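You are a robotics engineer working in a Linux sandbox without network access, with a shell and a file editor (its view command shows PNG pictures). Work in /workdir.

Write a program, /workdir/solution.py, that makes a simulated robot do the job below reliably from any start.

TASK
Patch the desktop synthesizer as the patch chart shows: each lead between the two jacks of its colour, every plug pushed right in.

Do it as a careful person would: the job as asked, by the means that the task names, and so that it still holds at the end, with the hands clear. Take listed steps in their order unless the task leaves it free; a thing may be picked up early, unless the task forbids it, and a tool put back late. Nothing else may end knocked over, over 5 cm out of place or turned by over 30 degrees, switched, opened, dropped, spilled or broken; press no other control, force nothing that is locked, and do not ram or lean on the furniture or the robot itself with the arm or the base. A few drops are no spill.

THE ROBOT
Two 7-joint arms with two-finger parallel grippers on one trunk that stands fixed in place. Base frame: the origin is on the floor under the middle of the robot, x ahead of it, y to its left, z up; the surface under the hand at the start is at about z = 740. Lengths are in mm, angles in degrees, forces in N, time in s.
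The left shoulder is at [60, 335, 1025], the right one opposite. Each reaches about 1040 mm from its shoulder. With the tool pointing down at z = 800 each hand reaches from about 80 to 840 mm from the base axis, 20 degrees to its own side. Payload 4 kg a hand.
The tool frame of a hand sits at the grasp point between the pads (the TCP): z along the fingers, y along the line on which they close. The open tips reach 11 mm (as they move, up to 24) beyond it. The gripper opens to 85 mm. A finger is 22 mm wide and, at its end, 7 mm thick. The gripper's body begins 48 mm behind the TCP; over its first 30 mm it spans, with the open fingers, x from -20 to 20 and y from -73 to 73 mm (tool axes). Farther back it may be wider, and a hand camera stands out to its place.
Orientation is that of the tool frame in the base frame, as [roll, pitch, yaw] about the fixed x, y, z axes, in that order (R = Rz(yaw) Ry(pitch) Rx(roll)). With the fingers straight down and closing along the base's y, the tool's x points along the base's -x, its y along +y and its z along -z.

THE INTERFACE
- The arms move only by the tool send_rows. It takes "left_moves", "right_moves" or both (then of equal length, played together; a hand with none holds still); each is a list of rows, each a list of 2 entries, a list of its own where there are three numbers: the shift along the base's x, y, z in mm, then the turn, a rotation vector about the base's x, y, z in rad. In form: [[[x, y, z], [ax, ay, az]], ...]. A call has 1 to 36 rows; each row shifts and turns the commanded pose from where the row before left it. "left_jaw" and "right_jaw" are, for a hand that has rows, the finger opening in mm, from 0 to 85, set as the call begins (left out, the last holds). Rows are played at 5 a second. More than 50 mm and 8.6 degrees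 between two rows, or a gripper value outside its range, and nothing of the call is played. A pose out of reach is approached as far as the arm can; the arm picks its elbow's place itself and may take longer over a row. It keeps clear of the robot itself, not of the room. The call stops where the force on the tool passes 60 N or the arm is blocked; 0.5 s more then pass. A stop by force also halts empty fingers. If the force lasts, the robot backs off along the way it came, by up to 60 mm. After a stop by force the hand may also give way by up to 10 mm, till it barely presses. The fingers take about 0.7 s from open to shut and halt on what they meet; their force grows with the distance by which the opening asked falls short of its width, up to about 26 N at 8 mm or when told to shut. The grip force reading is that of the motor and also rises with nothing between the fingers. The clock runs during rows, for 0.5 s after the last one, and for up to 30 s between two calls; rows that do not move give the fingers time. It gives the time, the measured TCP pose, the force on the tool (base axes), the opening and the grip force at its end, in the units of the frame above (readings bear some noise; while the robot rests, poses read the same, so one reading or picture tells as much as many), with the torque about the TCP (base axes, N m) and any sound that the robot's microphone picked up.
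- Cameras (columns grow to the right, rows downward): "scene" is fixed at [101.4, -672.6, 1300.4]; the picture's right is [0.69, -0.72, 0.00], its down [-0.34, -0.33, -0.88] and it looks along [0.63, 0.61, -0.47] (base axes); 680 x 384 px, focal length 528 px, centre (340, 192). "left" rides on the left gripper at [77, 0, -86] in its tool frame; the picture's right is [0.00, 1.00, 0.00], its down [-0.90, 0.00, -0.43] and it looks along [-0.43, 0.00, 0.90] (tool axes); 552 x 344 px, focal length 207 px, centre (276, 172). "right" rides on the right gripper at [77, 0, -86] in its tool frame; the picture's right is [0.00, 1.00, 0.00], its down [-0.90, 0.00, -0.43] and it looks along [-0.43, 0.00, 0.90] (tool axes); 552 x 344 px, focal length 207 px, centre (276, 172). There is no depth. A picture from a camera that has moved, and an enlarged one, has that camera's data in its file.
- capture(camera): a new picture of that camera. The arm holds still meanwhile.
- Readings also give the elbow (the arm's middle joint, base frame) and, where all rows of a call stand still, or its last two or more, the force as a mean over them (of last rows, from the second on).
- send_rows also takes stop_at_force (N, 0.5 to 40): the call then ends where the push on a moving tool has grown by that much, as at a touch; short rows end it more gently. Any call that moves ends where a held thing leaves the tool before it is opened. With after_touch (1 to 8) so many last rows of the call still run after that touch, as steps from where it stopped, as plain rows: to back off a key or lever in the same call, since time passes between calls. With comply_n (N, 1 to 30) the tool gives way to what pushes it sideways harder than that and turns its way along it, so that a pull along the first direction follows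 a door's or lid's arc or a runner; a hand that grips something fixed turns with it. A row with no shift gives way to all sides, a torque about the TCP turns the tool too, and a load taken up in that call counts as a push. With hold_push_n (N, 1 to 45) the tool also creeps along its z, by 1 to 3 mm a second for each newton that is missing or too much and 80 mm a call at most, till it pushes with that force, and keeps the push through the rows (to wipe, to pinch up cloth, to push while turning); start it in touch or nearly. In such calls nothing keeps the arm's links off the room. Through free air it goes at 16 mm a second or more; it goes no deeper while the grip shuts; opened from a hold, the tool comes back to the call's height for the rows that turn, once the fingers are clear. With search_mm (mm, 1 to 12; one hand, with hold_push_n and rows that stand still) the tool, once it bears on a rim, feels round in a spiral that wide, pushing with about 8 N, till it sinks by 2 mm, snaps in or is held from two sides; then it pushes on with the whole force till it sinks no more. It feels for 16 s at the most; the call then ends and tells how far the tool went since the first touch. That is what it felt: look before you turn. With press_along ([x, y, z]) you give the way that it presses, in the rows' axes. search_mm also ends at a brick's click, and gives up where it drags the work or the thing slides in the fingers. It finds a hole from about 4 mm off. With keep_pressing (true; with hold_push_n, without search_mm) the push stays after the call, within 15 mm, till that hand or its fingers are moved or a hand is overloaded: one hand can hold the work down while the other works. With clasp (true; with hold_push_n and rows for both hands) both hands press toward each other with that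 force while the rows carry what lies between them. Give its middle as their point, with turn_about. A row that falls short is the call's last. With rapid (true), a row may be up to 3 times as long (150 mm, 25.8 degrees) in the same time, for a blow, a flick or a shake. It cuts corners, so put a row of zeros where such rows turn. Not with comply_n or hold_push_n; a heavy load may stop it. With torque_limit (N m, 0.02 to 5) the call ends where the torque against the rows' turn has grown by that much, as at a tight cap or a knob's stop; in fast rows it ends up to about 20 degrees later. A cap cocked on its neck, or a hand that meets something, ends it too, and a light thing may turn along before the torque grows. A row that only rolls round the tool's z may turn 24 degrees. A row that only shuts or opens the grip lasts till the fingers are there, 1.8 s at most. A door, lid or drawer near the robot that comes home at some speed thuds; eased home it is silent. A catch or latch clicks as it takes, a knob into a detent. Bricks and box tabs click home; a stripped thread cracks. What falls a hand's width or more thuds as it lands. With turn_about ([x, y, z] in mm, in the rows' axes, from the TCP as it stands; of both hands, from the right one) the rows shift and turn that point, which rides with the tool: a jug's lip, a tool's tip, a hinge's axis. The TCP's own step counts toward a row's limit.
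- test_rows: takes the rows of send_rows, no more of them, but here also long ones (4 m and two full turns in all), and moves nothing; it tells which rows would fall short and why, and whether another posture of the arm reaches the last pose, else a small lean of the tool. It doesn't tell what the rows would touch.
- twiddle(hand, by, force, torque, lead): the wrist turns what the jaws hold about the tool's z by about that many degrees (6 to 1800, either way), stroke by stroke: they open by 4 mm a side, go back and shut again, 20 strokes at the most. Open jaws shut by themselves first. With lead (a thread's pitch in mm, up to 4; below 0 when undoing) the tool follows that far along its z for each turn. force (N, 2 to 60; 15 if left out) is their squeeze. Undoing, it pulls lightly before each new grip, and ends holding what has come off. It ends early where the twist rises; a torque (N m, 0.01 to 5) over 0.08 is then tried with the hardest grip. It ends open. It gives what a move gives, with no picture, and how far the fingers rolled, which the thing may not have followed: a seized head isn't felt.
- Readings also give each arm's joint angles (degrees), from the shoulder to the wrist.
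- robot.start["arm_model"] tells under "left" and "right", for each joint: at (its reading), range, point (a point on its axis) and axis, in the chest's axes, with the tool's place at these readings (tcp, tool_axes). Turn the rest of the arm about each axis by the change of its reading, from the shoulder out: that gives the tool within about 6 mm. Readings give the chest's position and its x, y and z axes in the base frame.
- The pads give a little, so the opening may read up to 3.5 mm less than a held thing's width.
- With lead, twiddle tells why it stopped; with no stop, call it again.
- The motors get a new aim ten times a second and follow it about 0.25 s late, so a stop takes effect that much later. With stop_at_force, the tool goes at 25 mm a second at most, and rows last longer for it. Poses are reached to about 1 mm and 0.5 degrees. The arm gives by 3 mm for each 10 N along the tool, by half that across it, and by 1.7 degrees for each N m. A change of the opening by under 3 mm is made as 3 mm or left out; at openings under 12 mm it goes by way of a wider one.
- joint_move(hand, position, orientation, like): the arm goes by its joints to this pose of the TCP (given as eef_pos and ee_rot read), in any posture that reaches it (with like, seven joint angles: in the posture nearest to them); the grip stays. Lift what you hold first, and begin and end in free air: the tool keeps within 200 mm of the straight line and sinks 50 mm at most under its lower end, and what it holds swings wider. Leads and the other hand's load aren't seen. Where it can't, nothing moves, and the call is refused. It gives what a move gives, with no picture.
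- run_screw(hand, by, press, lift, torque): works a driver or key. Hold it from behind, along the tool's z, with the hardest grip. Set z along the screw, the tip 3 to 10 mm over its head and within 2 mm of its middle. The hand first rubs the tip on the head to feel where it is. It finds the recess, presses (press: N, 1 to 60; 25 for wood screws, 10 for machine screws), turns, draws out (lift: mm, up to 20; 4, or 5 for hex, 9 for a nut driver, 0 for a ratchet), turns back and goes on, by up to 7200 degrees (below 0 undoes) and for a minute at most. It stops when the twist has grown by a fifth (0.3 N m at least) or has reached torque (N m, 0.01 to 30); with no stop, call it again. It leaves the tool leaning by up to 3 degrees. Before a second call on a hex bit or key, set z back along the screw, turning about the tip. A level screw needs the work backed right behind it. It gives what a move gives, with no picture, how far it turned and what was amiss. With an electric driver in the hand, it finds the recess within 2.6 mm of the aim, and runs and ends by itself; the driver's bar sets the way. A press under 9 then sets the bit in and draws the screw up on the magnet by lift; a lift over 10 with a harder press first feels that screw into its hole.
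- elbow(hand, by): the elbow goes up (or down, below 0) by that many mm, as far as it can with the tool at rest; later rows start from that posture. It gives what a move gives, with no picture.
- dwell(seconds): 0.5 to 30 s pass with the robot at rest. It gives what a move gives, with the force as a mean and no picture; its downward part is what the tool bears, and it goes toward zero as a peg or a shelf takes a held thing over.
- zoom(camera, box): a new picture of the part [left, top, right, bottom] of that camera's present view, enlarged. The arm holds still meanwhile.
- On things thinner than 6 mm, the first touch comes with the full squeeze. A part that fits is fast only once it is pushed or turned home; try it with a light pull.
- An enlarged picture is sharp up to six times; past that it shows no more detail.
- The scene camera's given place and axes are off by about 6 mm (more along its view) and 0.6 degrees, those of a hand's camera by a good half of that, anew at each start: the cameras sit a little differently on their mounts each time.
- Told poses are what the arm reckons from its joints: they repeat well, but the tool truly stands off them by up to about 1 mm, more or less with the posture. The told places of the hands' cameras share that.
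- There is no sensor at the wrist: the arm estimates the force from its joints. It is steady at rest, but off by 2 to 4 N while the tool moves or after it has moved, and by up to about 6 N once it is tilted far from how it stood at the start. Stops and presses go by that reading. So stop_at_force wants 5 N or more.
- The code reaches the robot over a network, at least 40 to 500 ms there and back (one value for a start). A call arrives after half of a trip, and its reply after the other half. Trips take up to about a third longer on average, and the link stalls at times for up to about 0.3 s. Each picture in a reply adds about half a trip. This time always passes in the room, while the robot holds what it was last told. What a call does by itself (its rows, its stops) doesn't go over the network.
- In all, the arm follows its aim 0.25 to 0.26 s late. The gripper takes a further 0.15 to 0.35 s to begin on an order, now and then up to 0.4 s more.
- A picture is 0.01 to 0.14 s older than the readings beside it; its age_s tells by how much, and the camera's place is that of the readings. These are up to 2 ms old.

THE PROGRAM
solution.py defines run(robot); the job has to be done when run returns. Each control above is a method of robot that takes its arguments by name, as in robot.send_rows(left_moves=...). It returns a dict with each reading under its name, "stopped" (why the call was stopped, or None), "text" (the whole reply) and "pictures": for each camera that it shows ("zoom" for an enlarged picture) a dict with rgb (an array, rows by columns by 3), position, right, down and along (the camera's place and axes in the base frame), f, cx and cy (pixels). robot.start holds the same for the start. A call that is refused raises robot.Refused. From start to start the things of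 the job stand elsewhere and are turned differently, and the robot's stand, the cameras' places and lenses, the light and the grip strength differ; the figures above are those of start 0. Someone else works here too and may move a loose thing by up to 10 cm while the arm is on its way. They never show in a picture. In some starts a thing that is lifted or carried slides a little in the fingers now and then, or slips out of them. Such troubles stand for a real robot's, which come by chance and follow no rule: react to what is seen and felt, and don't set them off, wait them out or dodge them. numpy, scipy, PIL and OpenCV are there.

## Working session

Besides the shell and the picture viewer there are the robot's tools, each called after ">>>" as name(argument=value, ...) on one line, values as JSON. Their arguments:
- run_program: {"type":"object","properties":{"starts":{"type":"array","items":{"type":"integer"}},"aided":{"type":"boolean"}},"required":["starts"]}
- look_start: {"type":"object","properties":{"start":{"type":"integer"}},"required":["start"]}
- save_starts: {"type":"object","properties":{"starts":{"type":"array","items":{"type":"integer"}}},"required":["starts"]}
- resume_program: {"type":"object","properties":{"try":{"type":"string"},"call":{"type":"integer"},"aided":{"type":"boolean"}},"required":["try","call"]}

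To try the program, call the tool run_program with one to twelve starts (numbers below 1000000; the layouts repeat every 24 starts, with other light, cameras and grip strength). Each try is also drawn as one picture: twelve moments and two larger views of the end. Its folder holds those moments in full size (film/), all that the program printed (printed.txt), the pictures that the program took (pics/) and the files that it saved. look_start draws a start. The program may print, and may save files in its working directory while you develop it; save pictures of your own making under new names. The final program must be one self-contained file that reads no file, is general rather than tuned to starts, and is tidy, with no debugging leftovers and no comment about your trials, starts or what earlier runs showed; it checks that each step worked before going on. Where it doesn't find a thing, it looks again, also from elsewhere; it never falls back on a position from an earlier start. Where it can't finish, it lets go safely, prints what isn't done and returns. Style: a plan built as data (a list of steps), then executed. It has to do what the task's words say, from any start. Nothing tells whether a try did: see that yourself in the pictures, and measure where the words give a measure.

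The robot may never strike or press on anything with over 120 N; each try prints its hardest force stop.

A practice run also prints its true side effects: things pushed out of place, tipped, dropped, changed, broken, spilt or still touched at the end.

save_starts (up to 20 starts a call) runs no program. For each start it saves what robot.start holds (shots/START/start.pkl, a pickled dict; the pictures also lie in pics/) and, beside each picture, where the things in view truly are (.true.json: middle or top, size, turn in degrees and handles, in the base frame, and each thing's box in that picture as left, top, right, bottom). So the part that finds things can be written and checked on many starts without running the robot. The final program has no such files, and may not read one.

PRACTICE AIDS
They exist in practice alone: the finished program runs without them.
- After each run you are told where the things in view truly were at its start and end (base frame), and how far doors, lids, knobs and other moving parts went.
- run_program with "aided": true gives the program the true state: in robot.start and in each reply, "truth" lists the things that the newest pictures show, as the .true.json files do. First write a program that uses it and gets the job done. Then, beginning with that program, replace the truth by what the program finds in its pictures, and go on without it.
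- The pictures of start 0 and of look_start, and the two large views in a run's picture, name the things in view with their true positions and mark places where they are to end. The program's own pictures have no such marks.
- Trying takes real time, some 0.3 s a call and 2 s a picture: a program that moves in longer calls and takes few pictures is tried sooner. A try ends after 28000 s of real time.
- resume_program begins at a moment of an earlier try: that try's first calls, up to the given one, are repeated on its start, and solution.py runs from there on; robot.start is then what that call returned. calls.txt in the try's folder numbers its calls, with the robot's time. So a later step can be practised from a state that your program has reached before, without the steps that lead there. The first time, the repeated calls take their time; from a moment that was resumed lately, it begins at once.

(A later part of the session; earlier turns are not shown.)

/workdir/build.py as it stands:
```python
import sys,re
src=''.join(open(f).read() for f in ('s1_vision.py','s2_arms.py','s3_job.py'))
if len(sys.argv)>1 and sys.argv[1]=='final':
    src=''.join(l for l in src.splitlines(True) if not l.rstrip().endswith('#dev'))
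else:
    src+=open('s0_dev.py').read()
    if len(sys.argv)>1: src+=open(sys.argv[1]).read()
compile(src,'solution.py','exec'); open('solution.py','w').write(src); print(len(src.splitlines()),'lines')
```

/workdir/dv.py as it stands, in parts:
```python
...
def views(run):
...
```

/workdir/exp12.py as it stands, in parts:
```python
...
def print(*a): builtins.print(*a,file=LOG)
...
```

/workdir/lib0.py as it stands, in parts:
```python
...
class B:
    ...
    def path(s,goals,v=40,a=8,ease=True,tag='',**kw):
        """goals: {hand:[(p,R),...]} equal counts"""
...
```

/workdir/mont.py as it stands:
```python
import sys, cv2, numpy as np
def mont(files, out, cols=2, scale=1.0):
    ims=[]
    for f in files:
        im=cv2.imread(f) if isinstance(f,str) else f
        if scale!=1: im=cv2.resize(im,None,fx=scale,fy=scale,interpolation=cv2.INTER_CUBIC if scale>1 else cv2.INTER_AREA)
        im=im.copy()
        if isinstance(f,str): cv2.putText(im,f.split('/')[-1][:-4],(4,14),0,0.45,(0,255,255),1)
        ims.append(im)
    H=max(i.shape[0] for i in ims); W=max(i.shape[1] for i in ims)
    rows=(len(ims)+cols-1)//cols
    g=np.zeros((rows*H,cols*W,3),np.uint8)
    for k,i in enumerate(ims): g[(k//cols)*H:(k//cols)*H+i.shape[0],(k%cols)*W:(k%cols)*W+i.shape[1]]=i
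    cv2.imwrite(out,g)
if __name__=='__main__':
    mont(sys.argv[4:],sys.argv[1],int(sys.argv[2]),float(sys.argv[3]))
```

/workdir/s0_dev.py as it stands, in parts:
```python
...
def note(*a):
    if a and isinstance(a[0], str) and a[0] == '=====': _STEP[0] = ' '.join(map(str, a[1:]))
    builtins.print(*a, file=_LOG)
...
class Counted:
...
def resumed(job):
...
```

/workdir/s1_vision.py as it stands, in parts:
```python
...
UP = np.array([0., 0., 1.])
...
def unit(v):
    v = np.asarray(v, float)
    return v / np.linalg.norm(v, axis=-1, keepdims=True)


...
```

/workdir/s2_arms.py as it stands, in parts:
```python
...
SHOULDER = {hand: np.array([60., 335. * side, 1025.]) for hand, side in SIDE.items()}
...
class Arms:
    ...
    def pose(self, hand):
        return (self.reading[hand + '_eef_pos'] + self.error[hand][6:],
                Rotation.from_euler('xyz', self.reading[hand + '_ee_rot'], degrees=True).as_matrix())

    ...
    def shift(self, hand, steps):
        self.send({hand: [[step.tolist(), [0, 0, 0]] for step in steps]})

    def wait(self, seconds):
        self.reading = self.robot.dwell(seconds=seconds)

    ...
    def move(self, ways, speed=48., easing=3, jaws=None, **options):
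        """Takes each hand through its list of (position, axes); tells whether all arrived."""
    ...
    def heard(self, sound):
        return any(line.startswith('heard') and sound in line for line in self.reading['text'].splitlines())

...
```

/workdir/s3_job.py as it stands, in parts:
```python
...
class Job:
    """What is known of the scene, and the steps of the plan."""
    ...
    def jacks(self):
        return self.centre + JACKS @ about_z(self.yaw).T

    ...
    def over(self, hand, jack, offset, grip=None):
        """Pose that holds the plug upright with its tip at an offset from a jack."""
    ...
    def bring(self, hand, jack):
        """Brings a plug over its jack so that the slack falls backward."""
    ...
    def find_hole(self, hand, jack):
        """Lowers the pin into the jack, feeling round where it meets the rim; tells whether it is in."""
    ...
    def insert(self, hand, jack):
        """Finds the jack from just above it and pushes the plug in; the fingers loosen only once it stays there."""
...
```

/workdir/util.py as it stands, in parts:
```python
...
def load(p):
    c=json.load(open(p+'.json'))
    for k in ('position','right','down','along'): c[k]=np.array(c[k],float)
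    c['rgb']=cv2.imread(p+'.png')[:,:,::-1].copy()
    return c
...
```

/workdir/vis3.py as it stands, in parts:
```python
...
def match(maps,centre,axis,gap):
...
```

```bash
cd /workdir; cut -c1-200 runs/031_start102/log.txt; python3 - <<'EOF'
import cv2,glob,sys
sys.path.insert(0,'/workdir')
from mont import mont
ims=[]
for f in sorted(glob.glob('/workdir/runs/031_start102/w*.png')):
    im=cv2.imread(f)[130:340,90:420]; cv2.putText(im,f[-7:],(4,14),0,0.5,(0,255,255),1); ims.append(im)
mont(ims,'/workdir/v/a.png',4,1.4)
EOF
```

```text
WATCH 0 [('bl', 713.0, 313.0, 760.0), ('bl', 751.0, 314.0, 760.0), ('gr', 562.0, 312.0, 760.0), ('gr', 599.0, 312.0, 760.0), ('or', 789.0, 314.0, 760.0), ('or', 827.0, 314.0, 760.0)]
   t 313.8 l [673.4, 235.1, 859.8] [-179.9, 35.2, 159.9] F [1.3, -1.0, 1.5] w 10.9 q [-20, 44, -38, 104, 77, 14, 127]
WATCH 1 [('bl', 713.0, 313.0, 760.0), ('bl', 751.0, 314.0, 760.0), ('gr', 562.0, 312.0, 760.0), ('gr', 599.0, 312.0, 760.0), ('or', 789.0, 314.0, 760.0), ('or', 827.0, 314.0, 760.0)]
  pic 0 left real 627
   t 317.8 l [674.7, 236.0, 839.9] [-179.7, 35.4, 160.1] F [3.6, -1.5, 0.7] w 10.9 q [-16, 44, -31, 105, 86, 10, 117]
   !! stopped in row 14 (left hand): the force on the tool changed by as much as was asked; the commanded pose now lies on the row's line, as far along as the tool got ["stopped in row 14 (left hand):
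WATCH 2 [('bl', 713.0, 313.0, 760.0), ('bl', 751.0, 314.0, 760.0), ('gr', 562.0, 312.0, 760.0), ('gr', 599.0, 312.0, 760.0), ('or', 789.0, 314.0, 760.0), ('or', 827.0, 314.0, 760.0)]
SAY  whl 9
   t 319.7 l [673.6, 236.0, 834.2] [179.8, 36.4, 159.8] F [4.7, -2.9, 13.8] w 10.9 q [-17, 45, -31, 106, 103, 10, 100]
   !! None ['heard: snap']
WATCH 3 [('bl', 703.0, 313.0, 760.0), ('bl', 752.0, 314.0, 762.0), ('gr', 562.0, 312.0, 760.0), ('gr', 599.0, 312.0, 760.0), ('or', 789.0, 314.0, 760.0), ('or', 827.0, 314.0, 760.0)]
SAY pS14
   t 320.8 l [673.3, 236.0, 834.1] [179.7, 36.7, 159.6] F [4.7, -3.0, 19.5] w 10.9 q [-18, 46, -33, 106, 106, 11, 98]
WATCH 4 [('bl', 711.0, 318.0, 760.0), ('bl', 753.0, 315.0, 760.0), ('gr', 556.0, 312.0, 761.0), ('gr', 601.0, 313.0, 760.0), ('or', 765.0, 316.0, 760.0), ('or', 862.0, 320.0, 751.0)]
SAY pS20
   t 322.1 l [673.9, 236.1, 834.5] [-179.8, 35.3, 160.0] F [2.8, -2.6, -0.2] w 10.9 q [-16, 44, -30, 105, 90, 9, 112]
WATCH 5 [('bl', 704.0, 319.0, 760.0), ('bl', 745.0, 318.0, 761.0), ('gr', 485.0, 336.0, 749.0), ('gr', 597.0, 307.0, 760.0), ('or', 756.0, 312.0, 760.0), ('or', 921.0, 348.0, 748.0)]
   t 323.4 l [673.3, 236.8, 834.7] [-180.0, 34.9, 159.9] F [1.3, -1.0, 0.8] w 16.8 q [-16, 45, -31, 105, 87, 10, 116]
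WATCH 6 [('bl', 710.0, 320.0, 760.0), ('bl', 736.0, 323.0, 760.0), ('gr', 472.0, 347.0, 730.0), ('gr', 608.0, 305.0, 761.0), ('or', 748.0, 315.0, 760.0), ('or', 951.0, 412.0, 748.0)]
  pic 1 left real 675
SAY h0.0
   t 324.9 l [673.3, 236.8, 834.6] [-180.0, 34.9, 159.9] F [1.4, -1.1, 0.7] w 19.5 q [-16, 45, -31, 105, 87, 10, 116]
WATCH 7 [('bl', 702.0, 323.0, 760.0), ('bl', 764.0, 324.0, 760.0), ('gr', 473.0, 347.0, 729.0), ('gr', 613.0, 305.0, 761.0), ('or', 777.0, 305.0, 760.0), ('or', 971.0, 469.0, 747.0)]
   t 330.7 l [635.5, 250.7, 954.4] [180.0, 34.9, 160.0] F [1.3, -1.9, -0.1] w 19.5 q [-36, 37, -59, 105, 59, 28, 145]
WATCH 8 [('bl', 715.0, 322.0, 760.0), ('bl', 850.0, 393.0, 765.0), ('gr', 472.0, 347.0, 728.0), ('gr', 627.0, 302.0, 761.0), ('or', 881.0, 350.0, 748.0), ('or', 896.0, 638.0, 747.0)]
   t 332.6 l [540.8, 314.7, 1021.4] [-180.0, 25.4, -179.8] F [1.4, -1.2, 1.8] w 19.5 q [-50, 22, -70, 106, 39, 46, 143]
WATCH 9 [('bl', 727.0, 325.0, 761.0), ('bl', 846.0, 393.0, 762.0), ('gr', 472.0, 347.0, 729.0), ('gr', 628.0, 302.0, 760.0), ('or', 884.0, 332.0, 748.0), ('or', 896.0, 632.0, 746.0)]
```

View /workdir/v/a.png

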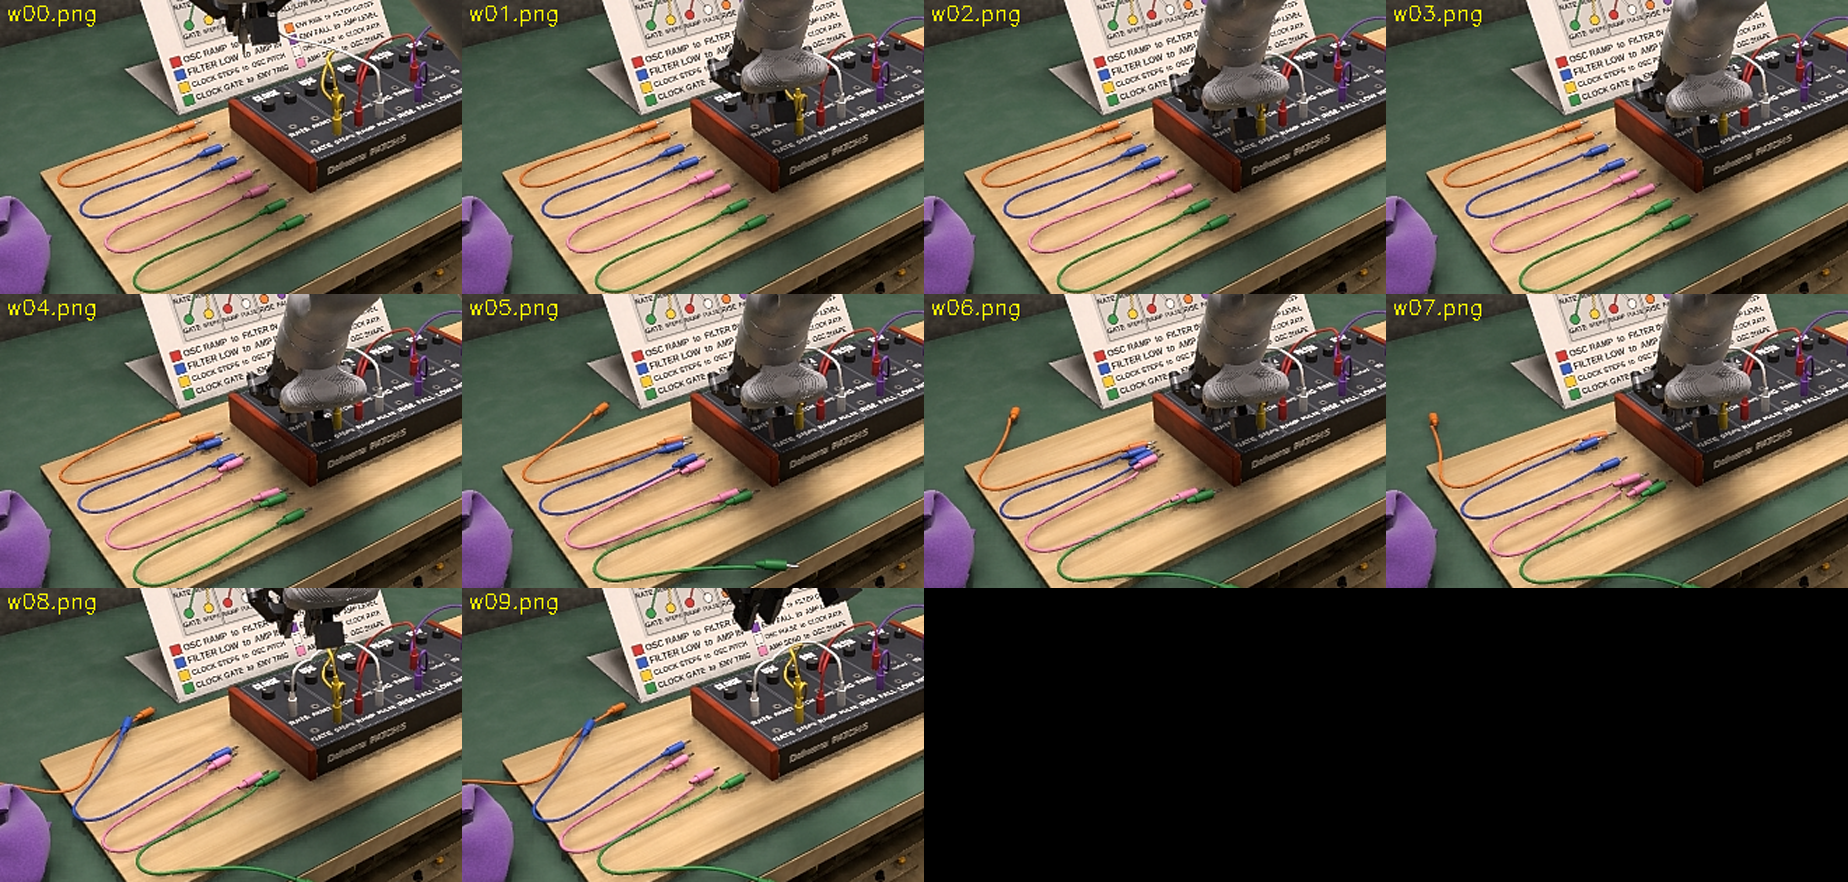

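```bash
cd /workdir && cat > e8.py <<'EOF'

RESUME = ('029_start102', 178)
def run(robot):
    job = Job(Counted(robot)); resumed(job); job.lead = 'white'; arms = job.arms
    send = job.arms.send; count = [0]
    def watch():
        r = robot.capture(camera='scene'); cv2.imwrite(f'w{count[0]:02d}.png', r['pictures']['scene']['rgb'][:, :, ::-1]); count[0] += 1
        note('WATCH', count[0] - 1, [(t['name'][:2], *map(int, t['centre'])) for t in r['truth'] if 'plug' in t['name'] and t['centre'][1] > 280])
    def spy(*a, **k):
        send(*a, **k); watch()
    job.arms.send = spy
    h = 'left'
    job.bring(h, 10)
    arms.move({h: [job.over(h, 10, [0, 15, 3])]}, 5, 1)
    arms.move({h: [job.over(h, 10, [15, 45, 5]), job.over(h, 10, [15, 55, -14])]}, 5, 1)
    arms.wait(3); watch()
    arms.move({h: [job.over(h, 10, [15, 55, 10]), job.over(h, 10, [0, 0, 10])]}, 8, 1)
    job.find_hole(h, 10)
    way = 0.28 * unit((SHOULDER[h] - job.jacks[10]) * [1, 1, 0]) - UP
    for k in range(7):
        arms.shift(h, [way * 1.0] * 3)
EOF
python3 build.py e8.py
```

```text
1273 lines
```

>>> resume_program(try="029_start102", call=178, aided=true)

```text
start 102: the program ran to its end; ended at 338 s after 27 calls; force stops 0; side effects: patch white b is still touched; picture: runs/032_start102/film.png
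truly, at the start (base frame, mm): red synth lead middle [661.0, -271.0, 756.0]; red patch plug middle [641.0, -163.0, 760.0], turned -178.0 degrees; red patch plug middle [679.0, -163.0, 760.0], turned 0.0 degrees; blue synth lead middle [731.0, 422.0, 756.0]; blue patch plug middle [713.0, 313.0, 760.0], turned 178.0 degrees; blue patch plug middle [751.0, 314.0, 760.0], turned 2.0 degrees; yellow synth lead middle [813.0, -270.0, 756.0]; yellow patch plug middle [793.0, -162.0, 760.0], turned -178.0 degrees; yellow patch plug middle [831.0, -162.0, 760.0], turned 0.0 degrees; green synth lead middle [579.0, 421.0, 756.0]; green patch plug middle [561.0, 312.0, 760.0], turned 178.0 degrees; green patch plug middle [599.0, 312.0, 760.0], turned 3.0 degrees; orange synth lead middle [807.0, 422.0, 756.0]; orange patch plug middle [789.0, 314.0, 760.0], turned 179.0 degrees; orange patch plug middle [827.0, 314.0, 760.0], turned 3.0 degrees; purple synth lead middle [737.0, -271.0, 756.0]
truly, at the end (base frame, mm): red synth lead middle [696.0, 86.0, 840.0]; red patch plug middle [685.0, 23.0, 809.0], turned 17.0 degrees; red patch plug middle [636.0, 162.0, 809.0], turned -176.0 degrees; blue synth lead middle [731.0, 422.0, 756.0]; blue patch plug middle [713.0, 313.0, 760.0], turned -180.0 degrees; blue patch plug middle [751.0, 314.0, 760.0], turned 1.0 degrees; yellow synth lead middle [700.0, 152.0, 829.0]; yellow patch plug middle [683.0, 163.0, 809.0], turned 29.0 degrees; yellow patch plug middle [635.0, 197.0, 809.0], turned -177.0 degrees; green synth lead middle [579.0, 421.0, 756.0]; green patch plug middle [562.0, 312.0, 760.0], turned -180.0 degrees; green patch plug middle [599.0, 312.0, 760.0], turned 1.0 degrees; orange synth lead middle [807.0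, 422.0, 756.0]; orange patch plug middle [789.0, 314.0, 760.0], turned -180.0 degrees; orange patch plug middle [827.0, 314.0, 760.0], turned 1.0 degrees; purple synth lead middle [695.0, -18.0, 829.0]
```

```bash
cd /workdir; cut -c1-160 runs/032_start102/log.txt
```

```text
   t 313.8 l [673.0, 235.9, 859.3] [-179.9, 35.2, 160.1] F [1.6, -1.0, 1.0] w 10.9 q [-20, 44, -37, 104, 77, 14, 126]
WATCH 0 [('bl', 713, 313, 760), ('bl', 751, 314, 760), ('gr', 562, 312, 760), ('gr', 599, 312, 760), ('or', 789, 314, 760), ('or', 827, 314, 760)]
   t 315.3 l [673.9, 251.6, 852.1] [-179.9, 35.2, 160.1] F [1.8, -0.5, -0.8] w 10.9 q [-22, 44, -37, 104, 78, 13, 127]
WATCH 1 [('bl', 713, 313, 760), ('bl', 751, 314, 760), ('gr', 562, 312, 760), ('gr', 599, 312, 760), ('or', 789, 314, 760), ('or', 827, 314, 760)]
   t 318.3 l [689.0, 290.4, 834.8] [-179.8, 35.2, 160.1] F [0.9, -1.8, 1.2] w 10.9 q [-27, 48, -39, 102, 76, 13, 135]
WATCH 2 [('bl', 713, 313, 760), ('bl', 751, 314, 760), ('gr', 562, 312, 760), ('gr', 599, 312, 760), ('or', 789, 314, 760), ('or', 827, 314, 760)]
WATCH 3 [('bl', 713, 313, 760), ('bl', 751, 314, 760), ('gr', 562, 312, 760), ('gr', 599, 312, 760), ('or', 789, 314, 760), ('or', 827, 314, 760)]
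   t 325.0 l [673.5, 236.9, 859.3] [179.9, 34.8, 159.9] F [1.1, -0.9, 0.3] w 10.9 q [-21, 44, -38, 104, 76, 16, 128]
WATCH 4 [('bl', 713, 313, 760), ('bl', 751, 314, 760), ('gr', 562, 312, 760), ('gr', 599, 312, 760), ('or', 789, 314, 760), ('or', 827, 314, 760)]
   t 328.4 l [674.6, 235.5, 840.1] [179.9, 35.3, 159.9] F [2.0, -2.1, 1.7] w 10.9 q [-16, 44, -31, 105, 86, 10, 117]
   !! stopped in row 13 (left hand): the force on the tool changed by as much as was asked; the commanded pose now lies on the row's line, as far along as the t
WATCH 5 [('bl', 713, 313, 760), ('bl', 751, 314, 760), ('gr', 562, 312, 760), ('gr', 599, 312, 760), ('or', 789, 314, 760), ('or', 827, 314, 760)]
SAY  whl 9
   t 329.7 l [674.3, 235.5, 840.3] [179.7, 35.6, 159.8] F [3.0, -1.5, 4.4] w 10.9 q [-15, 44, -30, 105, 89, 9, 113]
WATCH 6 [('bl', 713, 313, 760), ('bl', 751, 314, 760), ('gr', 562, 312, 760), ('gr', 599, 312, 760), ('or', 789, 314, 760), ('or', 827, 314, 760)]
   t 331.0 l [674.1, 235.6, 840.2] [179.6, 35.9, 159.7] F [3.9, -0.5, 7.1] w 10.9 q [-15, 44, -29, 105, 93, 9, 109]
WATCH 7 [('bl', 713, 313, 760), ('bl', 751, 314, 760), ('gr', 562, 312, 760), ('gr', 599, 312, 760), ('or', 789, 314, 760), ('or', 827, 314, 760)]
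   t 332.3 l [673.8, 235.7, 839.1] [179.5, 36.0, 159.7] F [3.5, 0.1, 9.5] w 10.9 q [-15, 44, -29, 106, 95, 9, 107]
WATCH 8 [('bl', 713, 313, 760), ('bl', 751, 314, 760), ('gr', 562, 312, 760), ('gr', 599, 312, 760), ('or', 789, 314, 760), ('or', 827, 314, 760)]
   t 333.6 l [673.7, 235.3, 838.5] [179.3, 36.2, 159.6] F [5.3, 0.3, 11.5] w 10.9 q [-16, 44, -30, 106, 99, 10, 103]
WATCH 9 [('bl', 713, 313, 760), ('bl', 751, 314, 760), ('gr', 562, 312, 760), ('gr', 599, 312, 760), ('or', 789, 314, 760), ('or', 827, 314, 760)]
   t 334.9 l [672.9, 235.4, 834.5] [179.4, 36.2, 159.7] F [5.2, 0.3, 12.7] w 10.9 q [-16, 45, -32, 106, 102, 11, 101]
   !! None ['heard: snap']
WATCH 10 [('bl', 713, 313, 760), ('bl', 751, 314, 760), ('gr', 562, 312, 760), ('gr', 599, 312, 760), ('or', 789, 314, 760), ('or', 827, 314, 760)]
   t 336.2 l [672.7, 235.4, 834.5] [179.3, 36.4, 159.6] F [5.2, -0.7, 16.6] w 10.9 q [-17, 45, -33, 106, 104, 12, 100]
WATCH 11 [('bl', 713, 313, 760), ('bl', 751, 314, 760), ('gr', 562, 312, 760), ('gr', 599, 312, 760), ('or', 789, 314, 760), ('or', 827, 314, 760)]
   t 337.5 l [672.5, 235.3, 834.5] [179.1, 36.6, 159.5] F [4.6, 0.8, 20.7] w 10.9 q [-18, 46, -34, 106, 106, 12, 98]
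WATCH 12 [('bl', 713, 313, 760), ('bl', 751, 314, 760), ('gr', 562, 312, 760), ('gr', 599, 312, 760), ('or', 789, 314, 760), ('or', 827, 314, 760)]
```

```bash
cd /workdir && cat > e8.py <<'EOF'

RESUME = ('029_start102', 178)
def run(robot):
    job = Job(Counted(robot)); resumed(job); job.lead = 'white'; arms = job.arms
    def watch():
        r = robot.capture(camera='scene')
        P = sorted((t['name'][:2], *map(int, t['centre']), t['yaw']) for t in r['truth'] if 'plug' in t['name'] and t['centre'][1] > 280)
        note('WATCH', P); return P
    h = 'left'
    first = watch()
    job.bring(h, 10)
    way = 0.28 * unit((SHOULDER[h] - job.jacks[10]) * [1, 1, 0]) - UP
    for speed in [1.0] * 7 + [2.75] * 7:
        if not job.find_hole(h, 10): break
        n = round(18 / speed); z = arms.pose(h)[0][2]
        arms.shift(h, [way * speed] * n)
        note('CYCLE', speed, arms.heard('snap'), arms.reading[h + '_force'])
        arms.shift(h, [(-n * speed * way - (z - arms.pose(h)[0][2] - 1) * UP) / 3] * 3)
        P = watch()
        if max(abs(a[1] - b[1]) for a, b in zip(P, first)) > 8: break
        arms.move({h: [job.over(h, 10, 5 * UP)]}, 3, 1)
        watch()
EOF
python3 build.py e8.py
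```

```text
1274 lines
```

>>> resume_program(try="029_start102", call=178, aided=true)

```text
start 102: the program ran to its end; ended at 446 s after 87 calls; force stops 0; side effects: patch white b is still touched; picture: runs/033_start102/film.png
truly, at the start (base frame, mm): red synth lead middle [661.0, -271.0, 756.0]; red patch plug middle [641.0, -163.0, 760.0], turned -178.0 degrees; red patch plug middle [679.0, -163.0, 760.0], turned 0.0 degrees; blue synth lead middle [731.0, 422.0, 756.0]; blue patch plug middle [713.0, 313.0, 760.0], turned 178.0 degrees; blue patch plug middle [751.0, 314.0, 760.0], turned 2.0 degrees; yellow synth lead middle [813.0, -270.0, 756.0]; yellow patch plug middle [793.0, -162.0, 760.0], turned -178.0 degrees; yellow patch plug middle [831.0, -162.0, 760.0], turned 0.0 degrees; green synth lead middle [579.0, 421.0, 756.0]; green patch plug middle [561.0, 312.0, 760.0], turned 178.0 degrees; green patch plug middle [599.0, 312.0, 760.0], turned 3.0 degrees; orange synth lead middle [807.0, 422.0, 756.0]; orange patch plug middle [789.0, 314.0, 760.0], turned 179.0 degrees; orange patch plug middle [827.0, 314.0, 760.0], turned 3.0 degrees; purple synth lead middle [737.0, -271.0, 756.0]
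truly, at the end (base frame, mm): red synth lead middle [696.0, 86.0, 840.0]; red patch plug middle [685.0, 23.0, 809.0], turned 18.0 degrees; red patch plug middle [636.0, 162.0, 809.0], turned -176.0 degrees; blue synth lead middle [731.0, 422.0, 756.0]; blue patch plug middle [714.0, 313.0, 760.0], turned 179.0 degrees; blue patch plug middle [751.0, 314.0, 760.0], turned 2.0 degrees; yellow synth lead middle [701.0, 153.0, 830.0]; yellow patch plug middle [683.0, 163.0, 809.0], turned 28.0 degrees; yellow patch plug middle [635.0, 197.0, 809.0], turned -177.0 degrees; green synth lead middle [579.0, 421.0, 756.0]; green patch plug middle [562.0, 312.0, 760.0], turned -180.0 degrees; green patch plug middle [599.0, 312.0, 760.0], turned 1.0 degrees; orange synth lead middle [807.0, 422.0, 756.0]; orange patch plug middle [789.0, 314.0, 760.0], turned 180.0 degrees; orange patch plug middle [827.0, 314.0, 760.0], turned 1.0 degrees; purple synth lead middle [695.0, -19.0, 829.0]
```

```bash
cd /workdir; grep "WATCH\|CYCLE\|SAY" runs/033_start102/log.txt | cut -c1-200 | uniq
```

```text
WATCH [('bl', 713, 313, 760, 180.0), ('bl', 751, 314, 760, 1.0), ('gr', 562, 312, 760, -180.0), ('gr', 599, 312, 760, 1.0), ('or', 789, 314, 760, 180.0), ('or', 827, 314, 760, 2.0)]
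SAY  whl 10
CYCLE 1.0 True [4.4, -1.4, 17.1]
WATCH [('bl', 713, 313, 760, 180.0), ('bl', 751, 314, 760, 1.0), ('gr', 562, 312, 760, -180.0), ('gr', 599, 312, 760, 1.0), ('or', 789, 314, 760, 180.0), ('or', 827, 314, 760, 1.0)]
SAY POP
WATCH [('bl', 713, 313, 760, 180.0), ('bl', 751, 314, 760, 1.0), ('gr', 562, 312, 760, -180.0), ('gr', 599, 312, 760, 1.0), ('or', 789, 314, 760, 180.0), ('or', 827, 314, 760, 1.0)]
SAY  whl 10
CYCLE 1.0 True [3.0, -1.4, 17.9]
WATCH [('bl', 713, 313, 760, -180.0), ('bl', 751, 314, 760, 1.0), ('gr', 562, 312, 760, -180.0), ('gr', 599, 312, 760, 1.0), ('or', 789, 314, 760, -180.0), ('or', 827, 314, 760, 2.0)]
SAY POP
WATCH [('bl', 713, 313, 760, -180.0), ('bl', 751, 314, 760, 1.0), ('gr', 562, 312, 760, -180.0), ('gr', 599, 312, 760, 1.0), ('or', 789, 314, 760, -180.0), ('or', 827, 314, 760, 1.0)]
SAY  whl 9
CYCLE 1.0 True [4.9, -0.6, 15.4]
WATCH [('bl', 713, 313, 760, -180.0), ('bl', 751, 314, 760, 1.0), ('gr', 562, 312, 760, -180.0), ('gr', 599, 312, 760, 1.0), ('or', 789, 314, 760, 180.0), ('or', 827, 314, 760, 1.0)]
SAY POP
WATCH [('bl', 713, 313, 760, -180.0), ('bl', 751, 314, 760, 1.0), ('gr', 562, 312, 760, -180.0), ('gr', 599, 312, 760, 1.0), ('or', 789, 314, 760, 180.0), ('or', 827, 314, 760, 1.0)]
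SAY  whl 9
CYCLE 1.0 True [3.2, -1.0, 16.0]
WATCH [('bl', 713, 313, 760, -180.0), ('bl', 751, 314, 760, 1.0), ('gr', 562, 312, 760, -180.0), ('gr', 599, 312, 760, 1.0), ('or', 789, 314, 760, 180.0), ('or', 827, 314, 760, 1.0)]
SAY POP
WATCH [('bl', 713, 313, 760, -180.0), ('bl', 751, 314, 760, 1.0), ('gr', 562, 312, 760, -180.0), ('gr', 599, 312, 760, 1.0), ('or', 789, 314, 760, 180.0), ('or', 827, 314, 760, 1.0)]
SAY  whl 10
CYCLE 1.0 True [5.9, -0.5, 16.2]
WATCH [('bl', 713, 313, 760, -179.0), ('bl', 751, 314, 760, 1.0), ('gr', 562, 312, 760, -180.0), ('gr', 599, 312, 760, 1.0), ('or', 789, 314, 760, 180.0), ('or', 827, 314, 760, 1.0)]
SAY POP
WATCH [('bl', 713, 313, 760, -180.0), ('bl', 751, 314, 760, 1.0), ('gr', 562, 312, 760, -180.0), ('gr', 599, 312, 760, 1.0), ('or', 789, 314, 760, 180.0), ('or', 827, 314, 760, 2.0)]
SAY  whl 7
CYCLE 1.0 True [4.8, -0.6, 12.4]
WATCH [('bl', 713, 313, 760, -180.0), ('bl', 751, 314, 760, 1.0), ('gr', 562, 312, 760, -180.0), ('gr', 599, 312, 760, 1.0), ('or', 789, 314, 760, 180.0), ('or', 827, 314, 760, 1.0)]
SAY POP
WATCH [('bl', 713, 313, 760, -180.0), ('bl', 751, 314, 760, 1.0), ('gr', 562, 312, 760, -180.0), ('gr', 599, 312, 760, 0.0), ('or', 789, 314, 760, 180.0), ('or', 827, 314, 760, 1.0)]
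SAY  whl 10
CYCLE 1.0 True [3.5, -0.7, 18.4]
WATCH [('bl', 713, 313, 760, -179.0), ('bl', 751, 314, 760, 1.0), ('gr', 562, 312, 760, -180.0), ('gr', 599, 312, 760, 1.0), ('or', 789, 314, 760, 180.0), ('or', 827, 314, 760, 1.0)]
SAY POP
WATCH [('bl', 713, 313, 760, -180.0), ('bl', 751, 314, 760, 1.0), ('gr', 562, 312, 760, -180.0), ('gr', 599, 312, 760, 1.0), ('or', 789, 314, 760, 180.0), ('or', 827, 314, 760, 1.0)]
SAY  whl 10
CYCLE 2.75 True [3.1, -1.9, 17.5]
WATCH [('bl', 713, 313, 760, -180.0), ('bl', 751, 314, 760, 1.0), ('gr', 562, 312, 760, -180.0), ('gr', 599, 312, 760, 1.0), ('or', 789, 314, 760, 180.0), ('or', 827, 314, 760, 1.0)]
SAY POP
WATCH [('bl', 714, 313, 760, 172.0), ('bl', 751, 314, 760, 2.0), ('gr', 562, 312, 760, -180.0), ('gr', 599, 312, 760, 1.0), ('or', 789, 314, 760, 180.0), ('or', 827, 314, 760, 1.0)]
SAY  whl 10
CYCLE 2.75 True [2.2, -2.4, 18.3]
WATCH [('bl', 714, 313, 760, 180.0), ('bl', 751, 314, 760, 2.0), ('gr', 562, 312, 760, -180.0), ('gr', 599, 312, 760, 1.0), ('or', 789, 314, 760, 180.0), ('or', 827, 314, 760, 1.0)]
SAY POP
WATCH [('bl', 714, 313, 760, 180.0), ('bl', 751, 314, 760, 2.0), ('gr', 562, 312, 760, -180.0), ('gr', 599, 312, 760, 1.0), ('or', 789, 314, 760, 180.0), ('or', 827, 314, 760, 1.0)]
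SAY  whl 10
CYCLE 2.75 True [2.3, -1.7, 20.4]
WATCH [('bl', 714, 313, 760, 179.0), ('bl', 751, 314, 760, 2.0), ('gr', 562, 312, 760, -180.0), ('gr', 599, 312, 760, 1.0), ('or', 789, 314, 760, 180.0), ('or', 827, 314, 760, 1.0)]
SAY POP
WATCH [('bl', 714, 313, 760, 180.0), ('bl', 751, 314, 760, 2.0), ('gr', 562, 312, 760, -180.0), ('gr', 599, 312, 760, 1.0), ('or', 789, 314, 760, 180.0), ('or', 827, 314, 760, 1.0)]
SAY  whl 10
CYCLE 2.75 True [5.2, -1.1, 16.4]
WATCH [('bl', 714, 314, 760, 180.0), ('bl', 751, 314, 760, 2.0), ('gr', 562, 312, 760, -180.0), ('gr', 599, 312, 760, 1.0), ('or', 789, 314, 760, 180.0), ('or', 827, 314, 760, 1.0)]
SAY POP
WATCH [('bl', 714, 313, 760, 180.0), ('bl', 751, 314, 760, 2.0), ('gr', 562, 312, 760, -180.0), ('gr', 599, 312, 760, 1.0), ('or', 789, 314, 760, 180.0), ('or', 827, 314, 760, 1.0)]
SAY  whl 10
CYCLE 2.75 True [4.5, -1.0, 17.7]
WATCH [('bl', 714, 314, 760, 180.0), ('bl', 751, 314, 760, 2.0), ('gr', 562, 312, 760, -180.0), ('gr', 599, 312, 760, 1.0), ('or', 789, 314, 760, 180.0), ('or', 827, 314, 760, 1.0)]
SAY POP
WATCH [('bl', 714, 313, 760, 179.0), ('bl', 751, 314, 760, 2.0), ('gr', 562, 312, 760, -180.0), ('gr', 599, 312, 760, 1.0), ('or', 789, 314, 760, 180.0), ('or', 827, 314, 760, 1.0)]
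SAY  whl 10
CYCLE 2.75 True [1.8, -1.3, 19.5]
WATCH [('bl', 714, 314, 760, -180.0), ('bl', 751, 314, 760, 1.0), ('gr', 562, 312, 760, -180.0), ('gr', 599, 312, 760, 1.0), ('or', 789, 314, 760, 180.0), ('or', 827, 314, 760, 1.0)]
SAY POP
WATCH [('bl', 714, 313, 760, 180.0), ('bl', 751, 314, 760, 2.0), ('gr', 562, 312, 760, -180.0), ('gr', 599, 312, 760, 1.0), ('or', 789, 314, 760, 180.0), ('or', 827, 314, 760, 1.0)]
SAY  whl 10
CYCLE 2.75 True [2.2, -1.8, 18.9]
WATCH [('bl', 714, 314, 760, 180.0), ('bl', 751, 314, 760, 2.0), ('gr', 562, 312, 760, -180.0), ('gr', 599, 312, 760, 1.0), ('or', 789, 314, 760, 180.0), ('or', 827, 314, 760, 1.0)]
SAY POP
WATCH [('bl', 714, 313, 760, 179.0), ('bl', 751, 314, 760, 2.0), ('gr', 562, 312, 760, -180.0), ('gr', 599, 312, 760, 1.0), ('or', 789, 314, 760, 180.0), ('or', 827, 314, 760, 1.0)]
```

```bash
cd /workdir && python3 - <<'EOF'
import sys,glob,os; sys.path.insert(0,'/workdir')
import pickle,numpy as np
for r in ('runs/029_start102','runs/029_start97','runs/029_start105'):
    print(r); prev=None
    with open(r+'/views.pkl','rb') as f:
        for n in range(72):
            e=pickle.load(f)
            P=sorted((t['name'][:2],int(t['centre'][0]),int(t['yaw'])%360) for t in e['truth'] or [] if 'plug' in t['name'] and t['centre'][2] in (760,761))
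            s=' '.join(f'{a}{c}' for a,b,c in P)
            if s!=prev and (r.endswith('102') or n<30): print('  ',n,e['step'][:18].ljust(18),s)
            prev=s
EOF
```

```text
runs/029_start102
   0 find_synth         bl178 bl2 gr178 gr3 or179 or3 re182 re0 ye182 ye0
   15 catch yellow       bl180 bl1 gr180 gr2 or180 or1 re182 re0
   22 plug_in yellow 1   bl180 bl1 gr180 gr2 or180 or2 re183 re0
   25 plug_in yellow 12  bl180 bl1 gr180 gr2 or180 or1 re183 re0
   26 plug_in yellow 12  bl179 bl1 gr179 gr2 or180 or2 re183 re0
   27 pick purple        bl180 bl0 gr180 gr2 or180 or1 re183 re0
   28 catch purple       bl180 bl1 gr180 gr1 or180 or2 re183 re0
   35 plug_in purple 5   bl180 bl1 gr180 gr1 or180 or1 re183 re0
   36 plug_in purple 19  bl180 bl1 gr180 gr1 or180 or2 re183 re0
   37 plug_in purple 19  bl180 bl1 gr180 gr1 or180 or1 re183 re0
   39 catch red          bl180 bl1 gr180 gr1 or180 or1
   45 plug_in red 2      bl180 bl1 gr180 gr0 or180 or2
   46 plug_in red 2      bl180 bl1 gr180 gr0 or180 or1
   47 plug_in red 16     bl180 bl1 gr180 gr1 or180 or2
   48 plug_in red 16     bl180 bl1 gr180 gr1 or180 or1
   49 pick white         bl180 bl2 gr180 gr1 or180 or2
   50 catch white        bl180 bl1 gr180 gr1 or180 or2
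   56 plug_in white 3    bl180 bl1 gr180 gr0 or180 or2
   57 plug_in white 3    bl180 bl1 gr180 gr1 or180 or1
   59 plug_in white 10   bl174 gr166 or24
   60 pick orange        
   66 pick green         or14
   67 pick green         or16
   68 pick green         or5
   69 pick green         
runs/029_start97
   0 find_synth         bl178 bl1 gr177 gr2 or178 or2 re181 re359 ye181 ye359
   15 catch yellow       bl178 bl1 gr177 gr2 or178 or2 re182 re359
   22 plug_in yellow 1   bl177 bl1 gr179 gr1 or178 or2 re181 re359
   23 plug_in yellow 12  bl179 bl1 gr179 gr1 or179 or1 re181 re359
   24 plug_in yellow 12  bl179 bl1 gr179 gr1 or179 or0 re181 re359
   25 pick purple        bl179 bl1 gr179 gr1 or180 or1 re181 re359
   26 catch purple       bl179 bl1 gr179 gr1 or179 or1 re181 re359
runs/029_start105
   0 find_synth         bl179 bl1 gr179 gr1 or179 or1 re181 re359 ye181 ye359
   15 catch yellow       bl179 bl1 gr179 gr1 or179 or1 re182 re359
   21 plug_in yellow 1   bl179 bl1 gr178 gr2 or179 or1 re182 re359
   22 plug_in yellow 1   bl179 bl1 gr178 gr2 or179 or1 re181 re359
```

```bash
cd /workdir && cat > t32.py <<'EOF'
import sys,re,glob
import numpy as np
for r in sorted(glob.glob('runs/029*')):
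    L=open(r+'/log.txt').read().split('\n'); out=[]
    for i,l in enumerate(L):
        if l.startswith('pick ') and not l.endswith('[]'):
            try:
                a,b=[re.match(r'   t ([\d.]+) \w \[(.*?)\] \[(.*?)\].* q \[(.*)\]',x) for x in [x for x in L[i+1:i+6] if x.startswith('   t')][:2]]
                p,q=np.array(eval(a[2])),np.array(eval(b[2]))
                out.append(f"{l.split()[1][:2]} {float(b[1])-float(a[1]):.1f}s d{(q-p).round().astype(int).tolist()} az{eval(a[3])[2]:.0f} q4={eval(a[4])[3]}")
            except Exception as e: pass
    print(r[9:],' | '.join(o for o in out if o[:2] in ('or','ye','bl')))
EOF
python3 t32.py
```

```text
start100 ye 3.1s d[-76, 66, 420] az83 q4=34 | or 3.2s d[-48, -98, 417] az-70 q4=30 | bl 3.0s d[-39, -97, 418] az-84 q4=34
start101 ye 2.3s d[-75, 81, 421] az84 q4=30 | or 2.9s d[-56, -89, 418] az-78 q4=34 | bl 2.1s d[-39, -87, 421] az-90 q4=43
start102 ye 3.0s d[-75, 73, 419] az82 q4=32
start103 ye 2.5s d[-71, 81, 421] az80 q4=32 | or 2.9s d[-68, -92, 420] az-77 q4=27 | bl 2.1s d[-49, -89, 422] az-89 q4=38
start105 ye 3.0s d[-75, 79, 418] az81 q4=29 | or 2.9s d[-57, -90, 418] az-75 q4=33 | bl 3.0s d[-50, -89, 418] az-89 q4=36
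start106 ye 3.3s d[-76, 68, 417] az83 q4=32 | or 3.0s d[-49, -99, 417] az-72 q4=30 | bl 3.0s d[-54, -100, 416] az-89 q4=26
start96 ye 3.1s d[-74, 82, 420] az82 q4=27 | or 2.9s d[-58, -87, 418] az-78 q4=34 | bl 2.2s d[-39, -85, 420] az-89 q4=43
start97 ye 3.3s d[-72, 83, 419] az80 q4=29 | or 2.5s d[-68, -87, 419] az-79 q4=29 | bl 2.7s d[-43, -83, 420] az-90 q4=41
start98 ye 2.3s d[-84, 64, 421] az85 q4=30 | or 3.1s d[-49, -97, 415] az-69 q4=30 | bl 0.9s d[0, 0, 0] az4 q4=87 | bl 0.8s d[0, 0, 0] az4 q4=87 | bl 0.9s d[0, 0, 0] az4 q4=87 | bl 0.8s d[0, 0, 0] az2 q4=86 | bl 0.9s d[0, 0, 0] az4 q4=87
start99 ye 3.0s d[-80, 72, 419] az86 q4=29 | or 2.0s d[-54, -96, 421] az-76 q4=32 | bl 2.8s d[-48, -92, 420] az-90 q4=34
```

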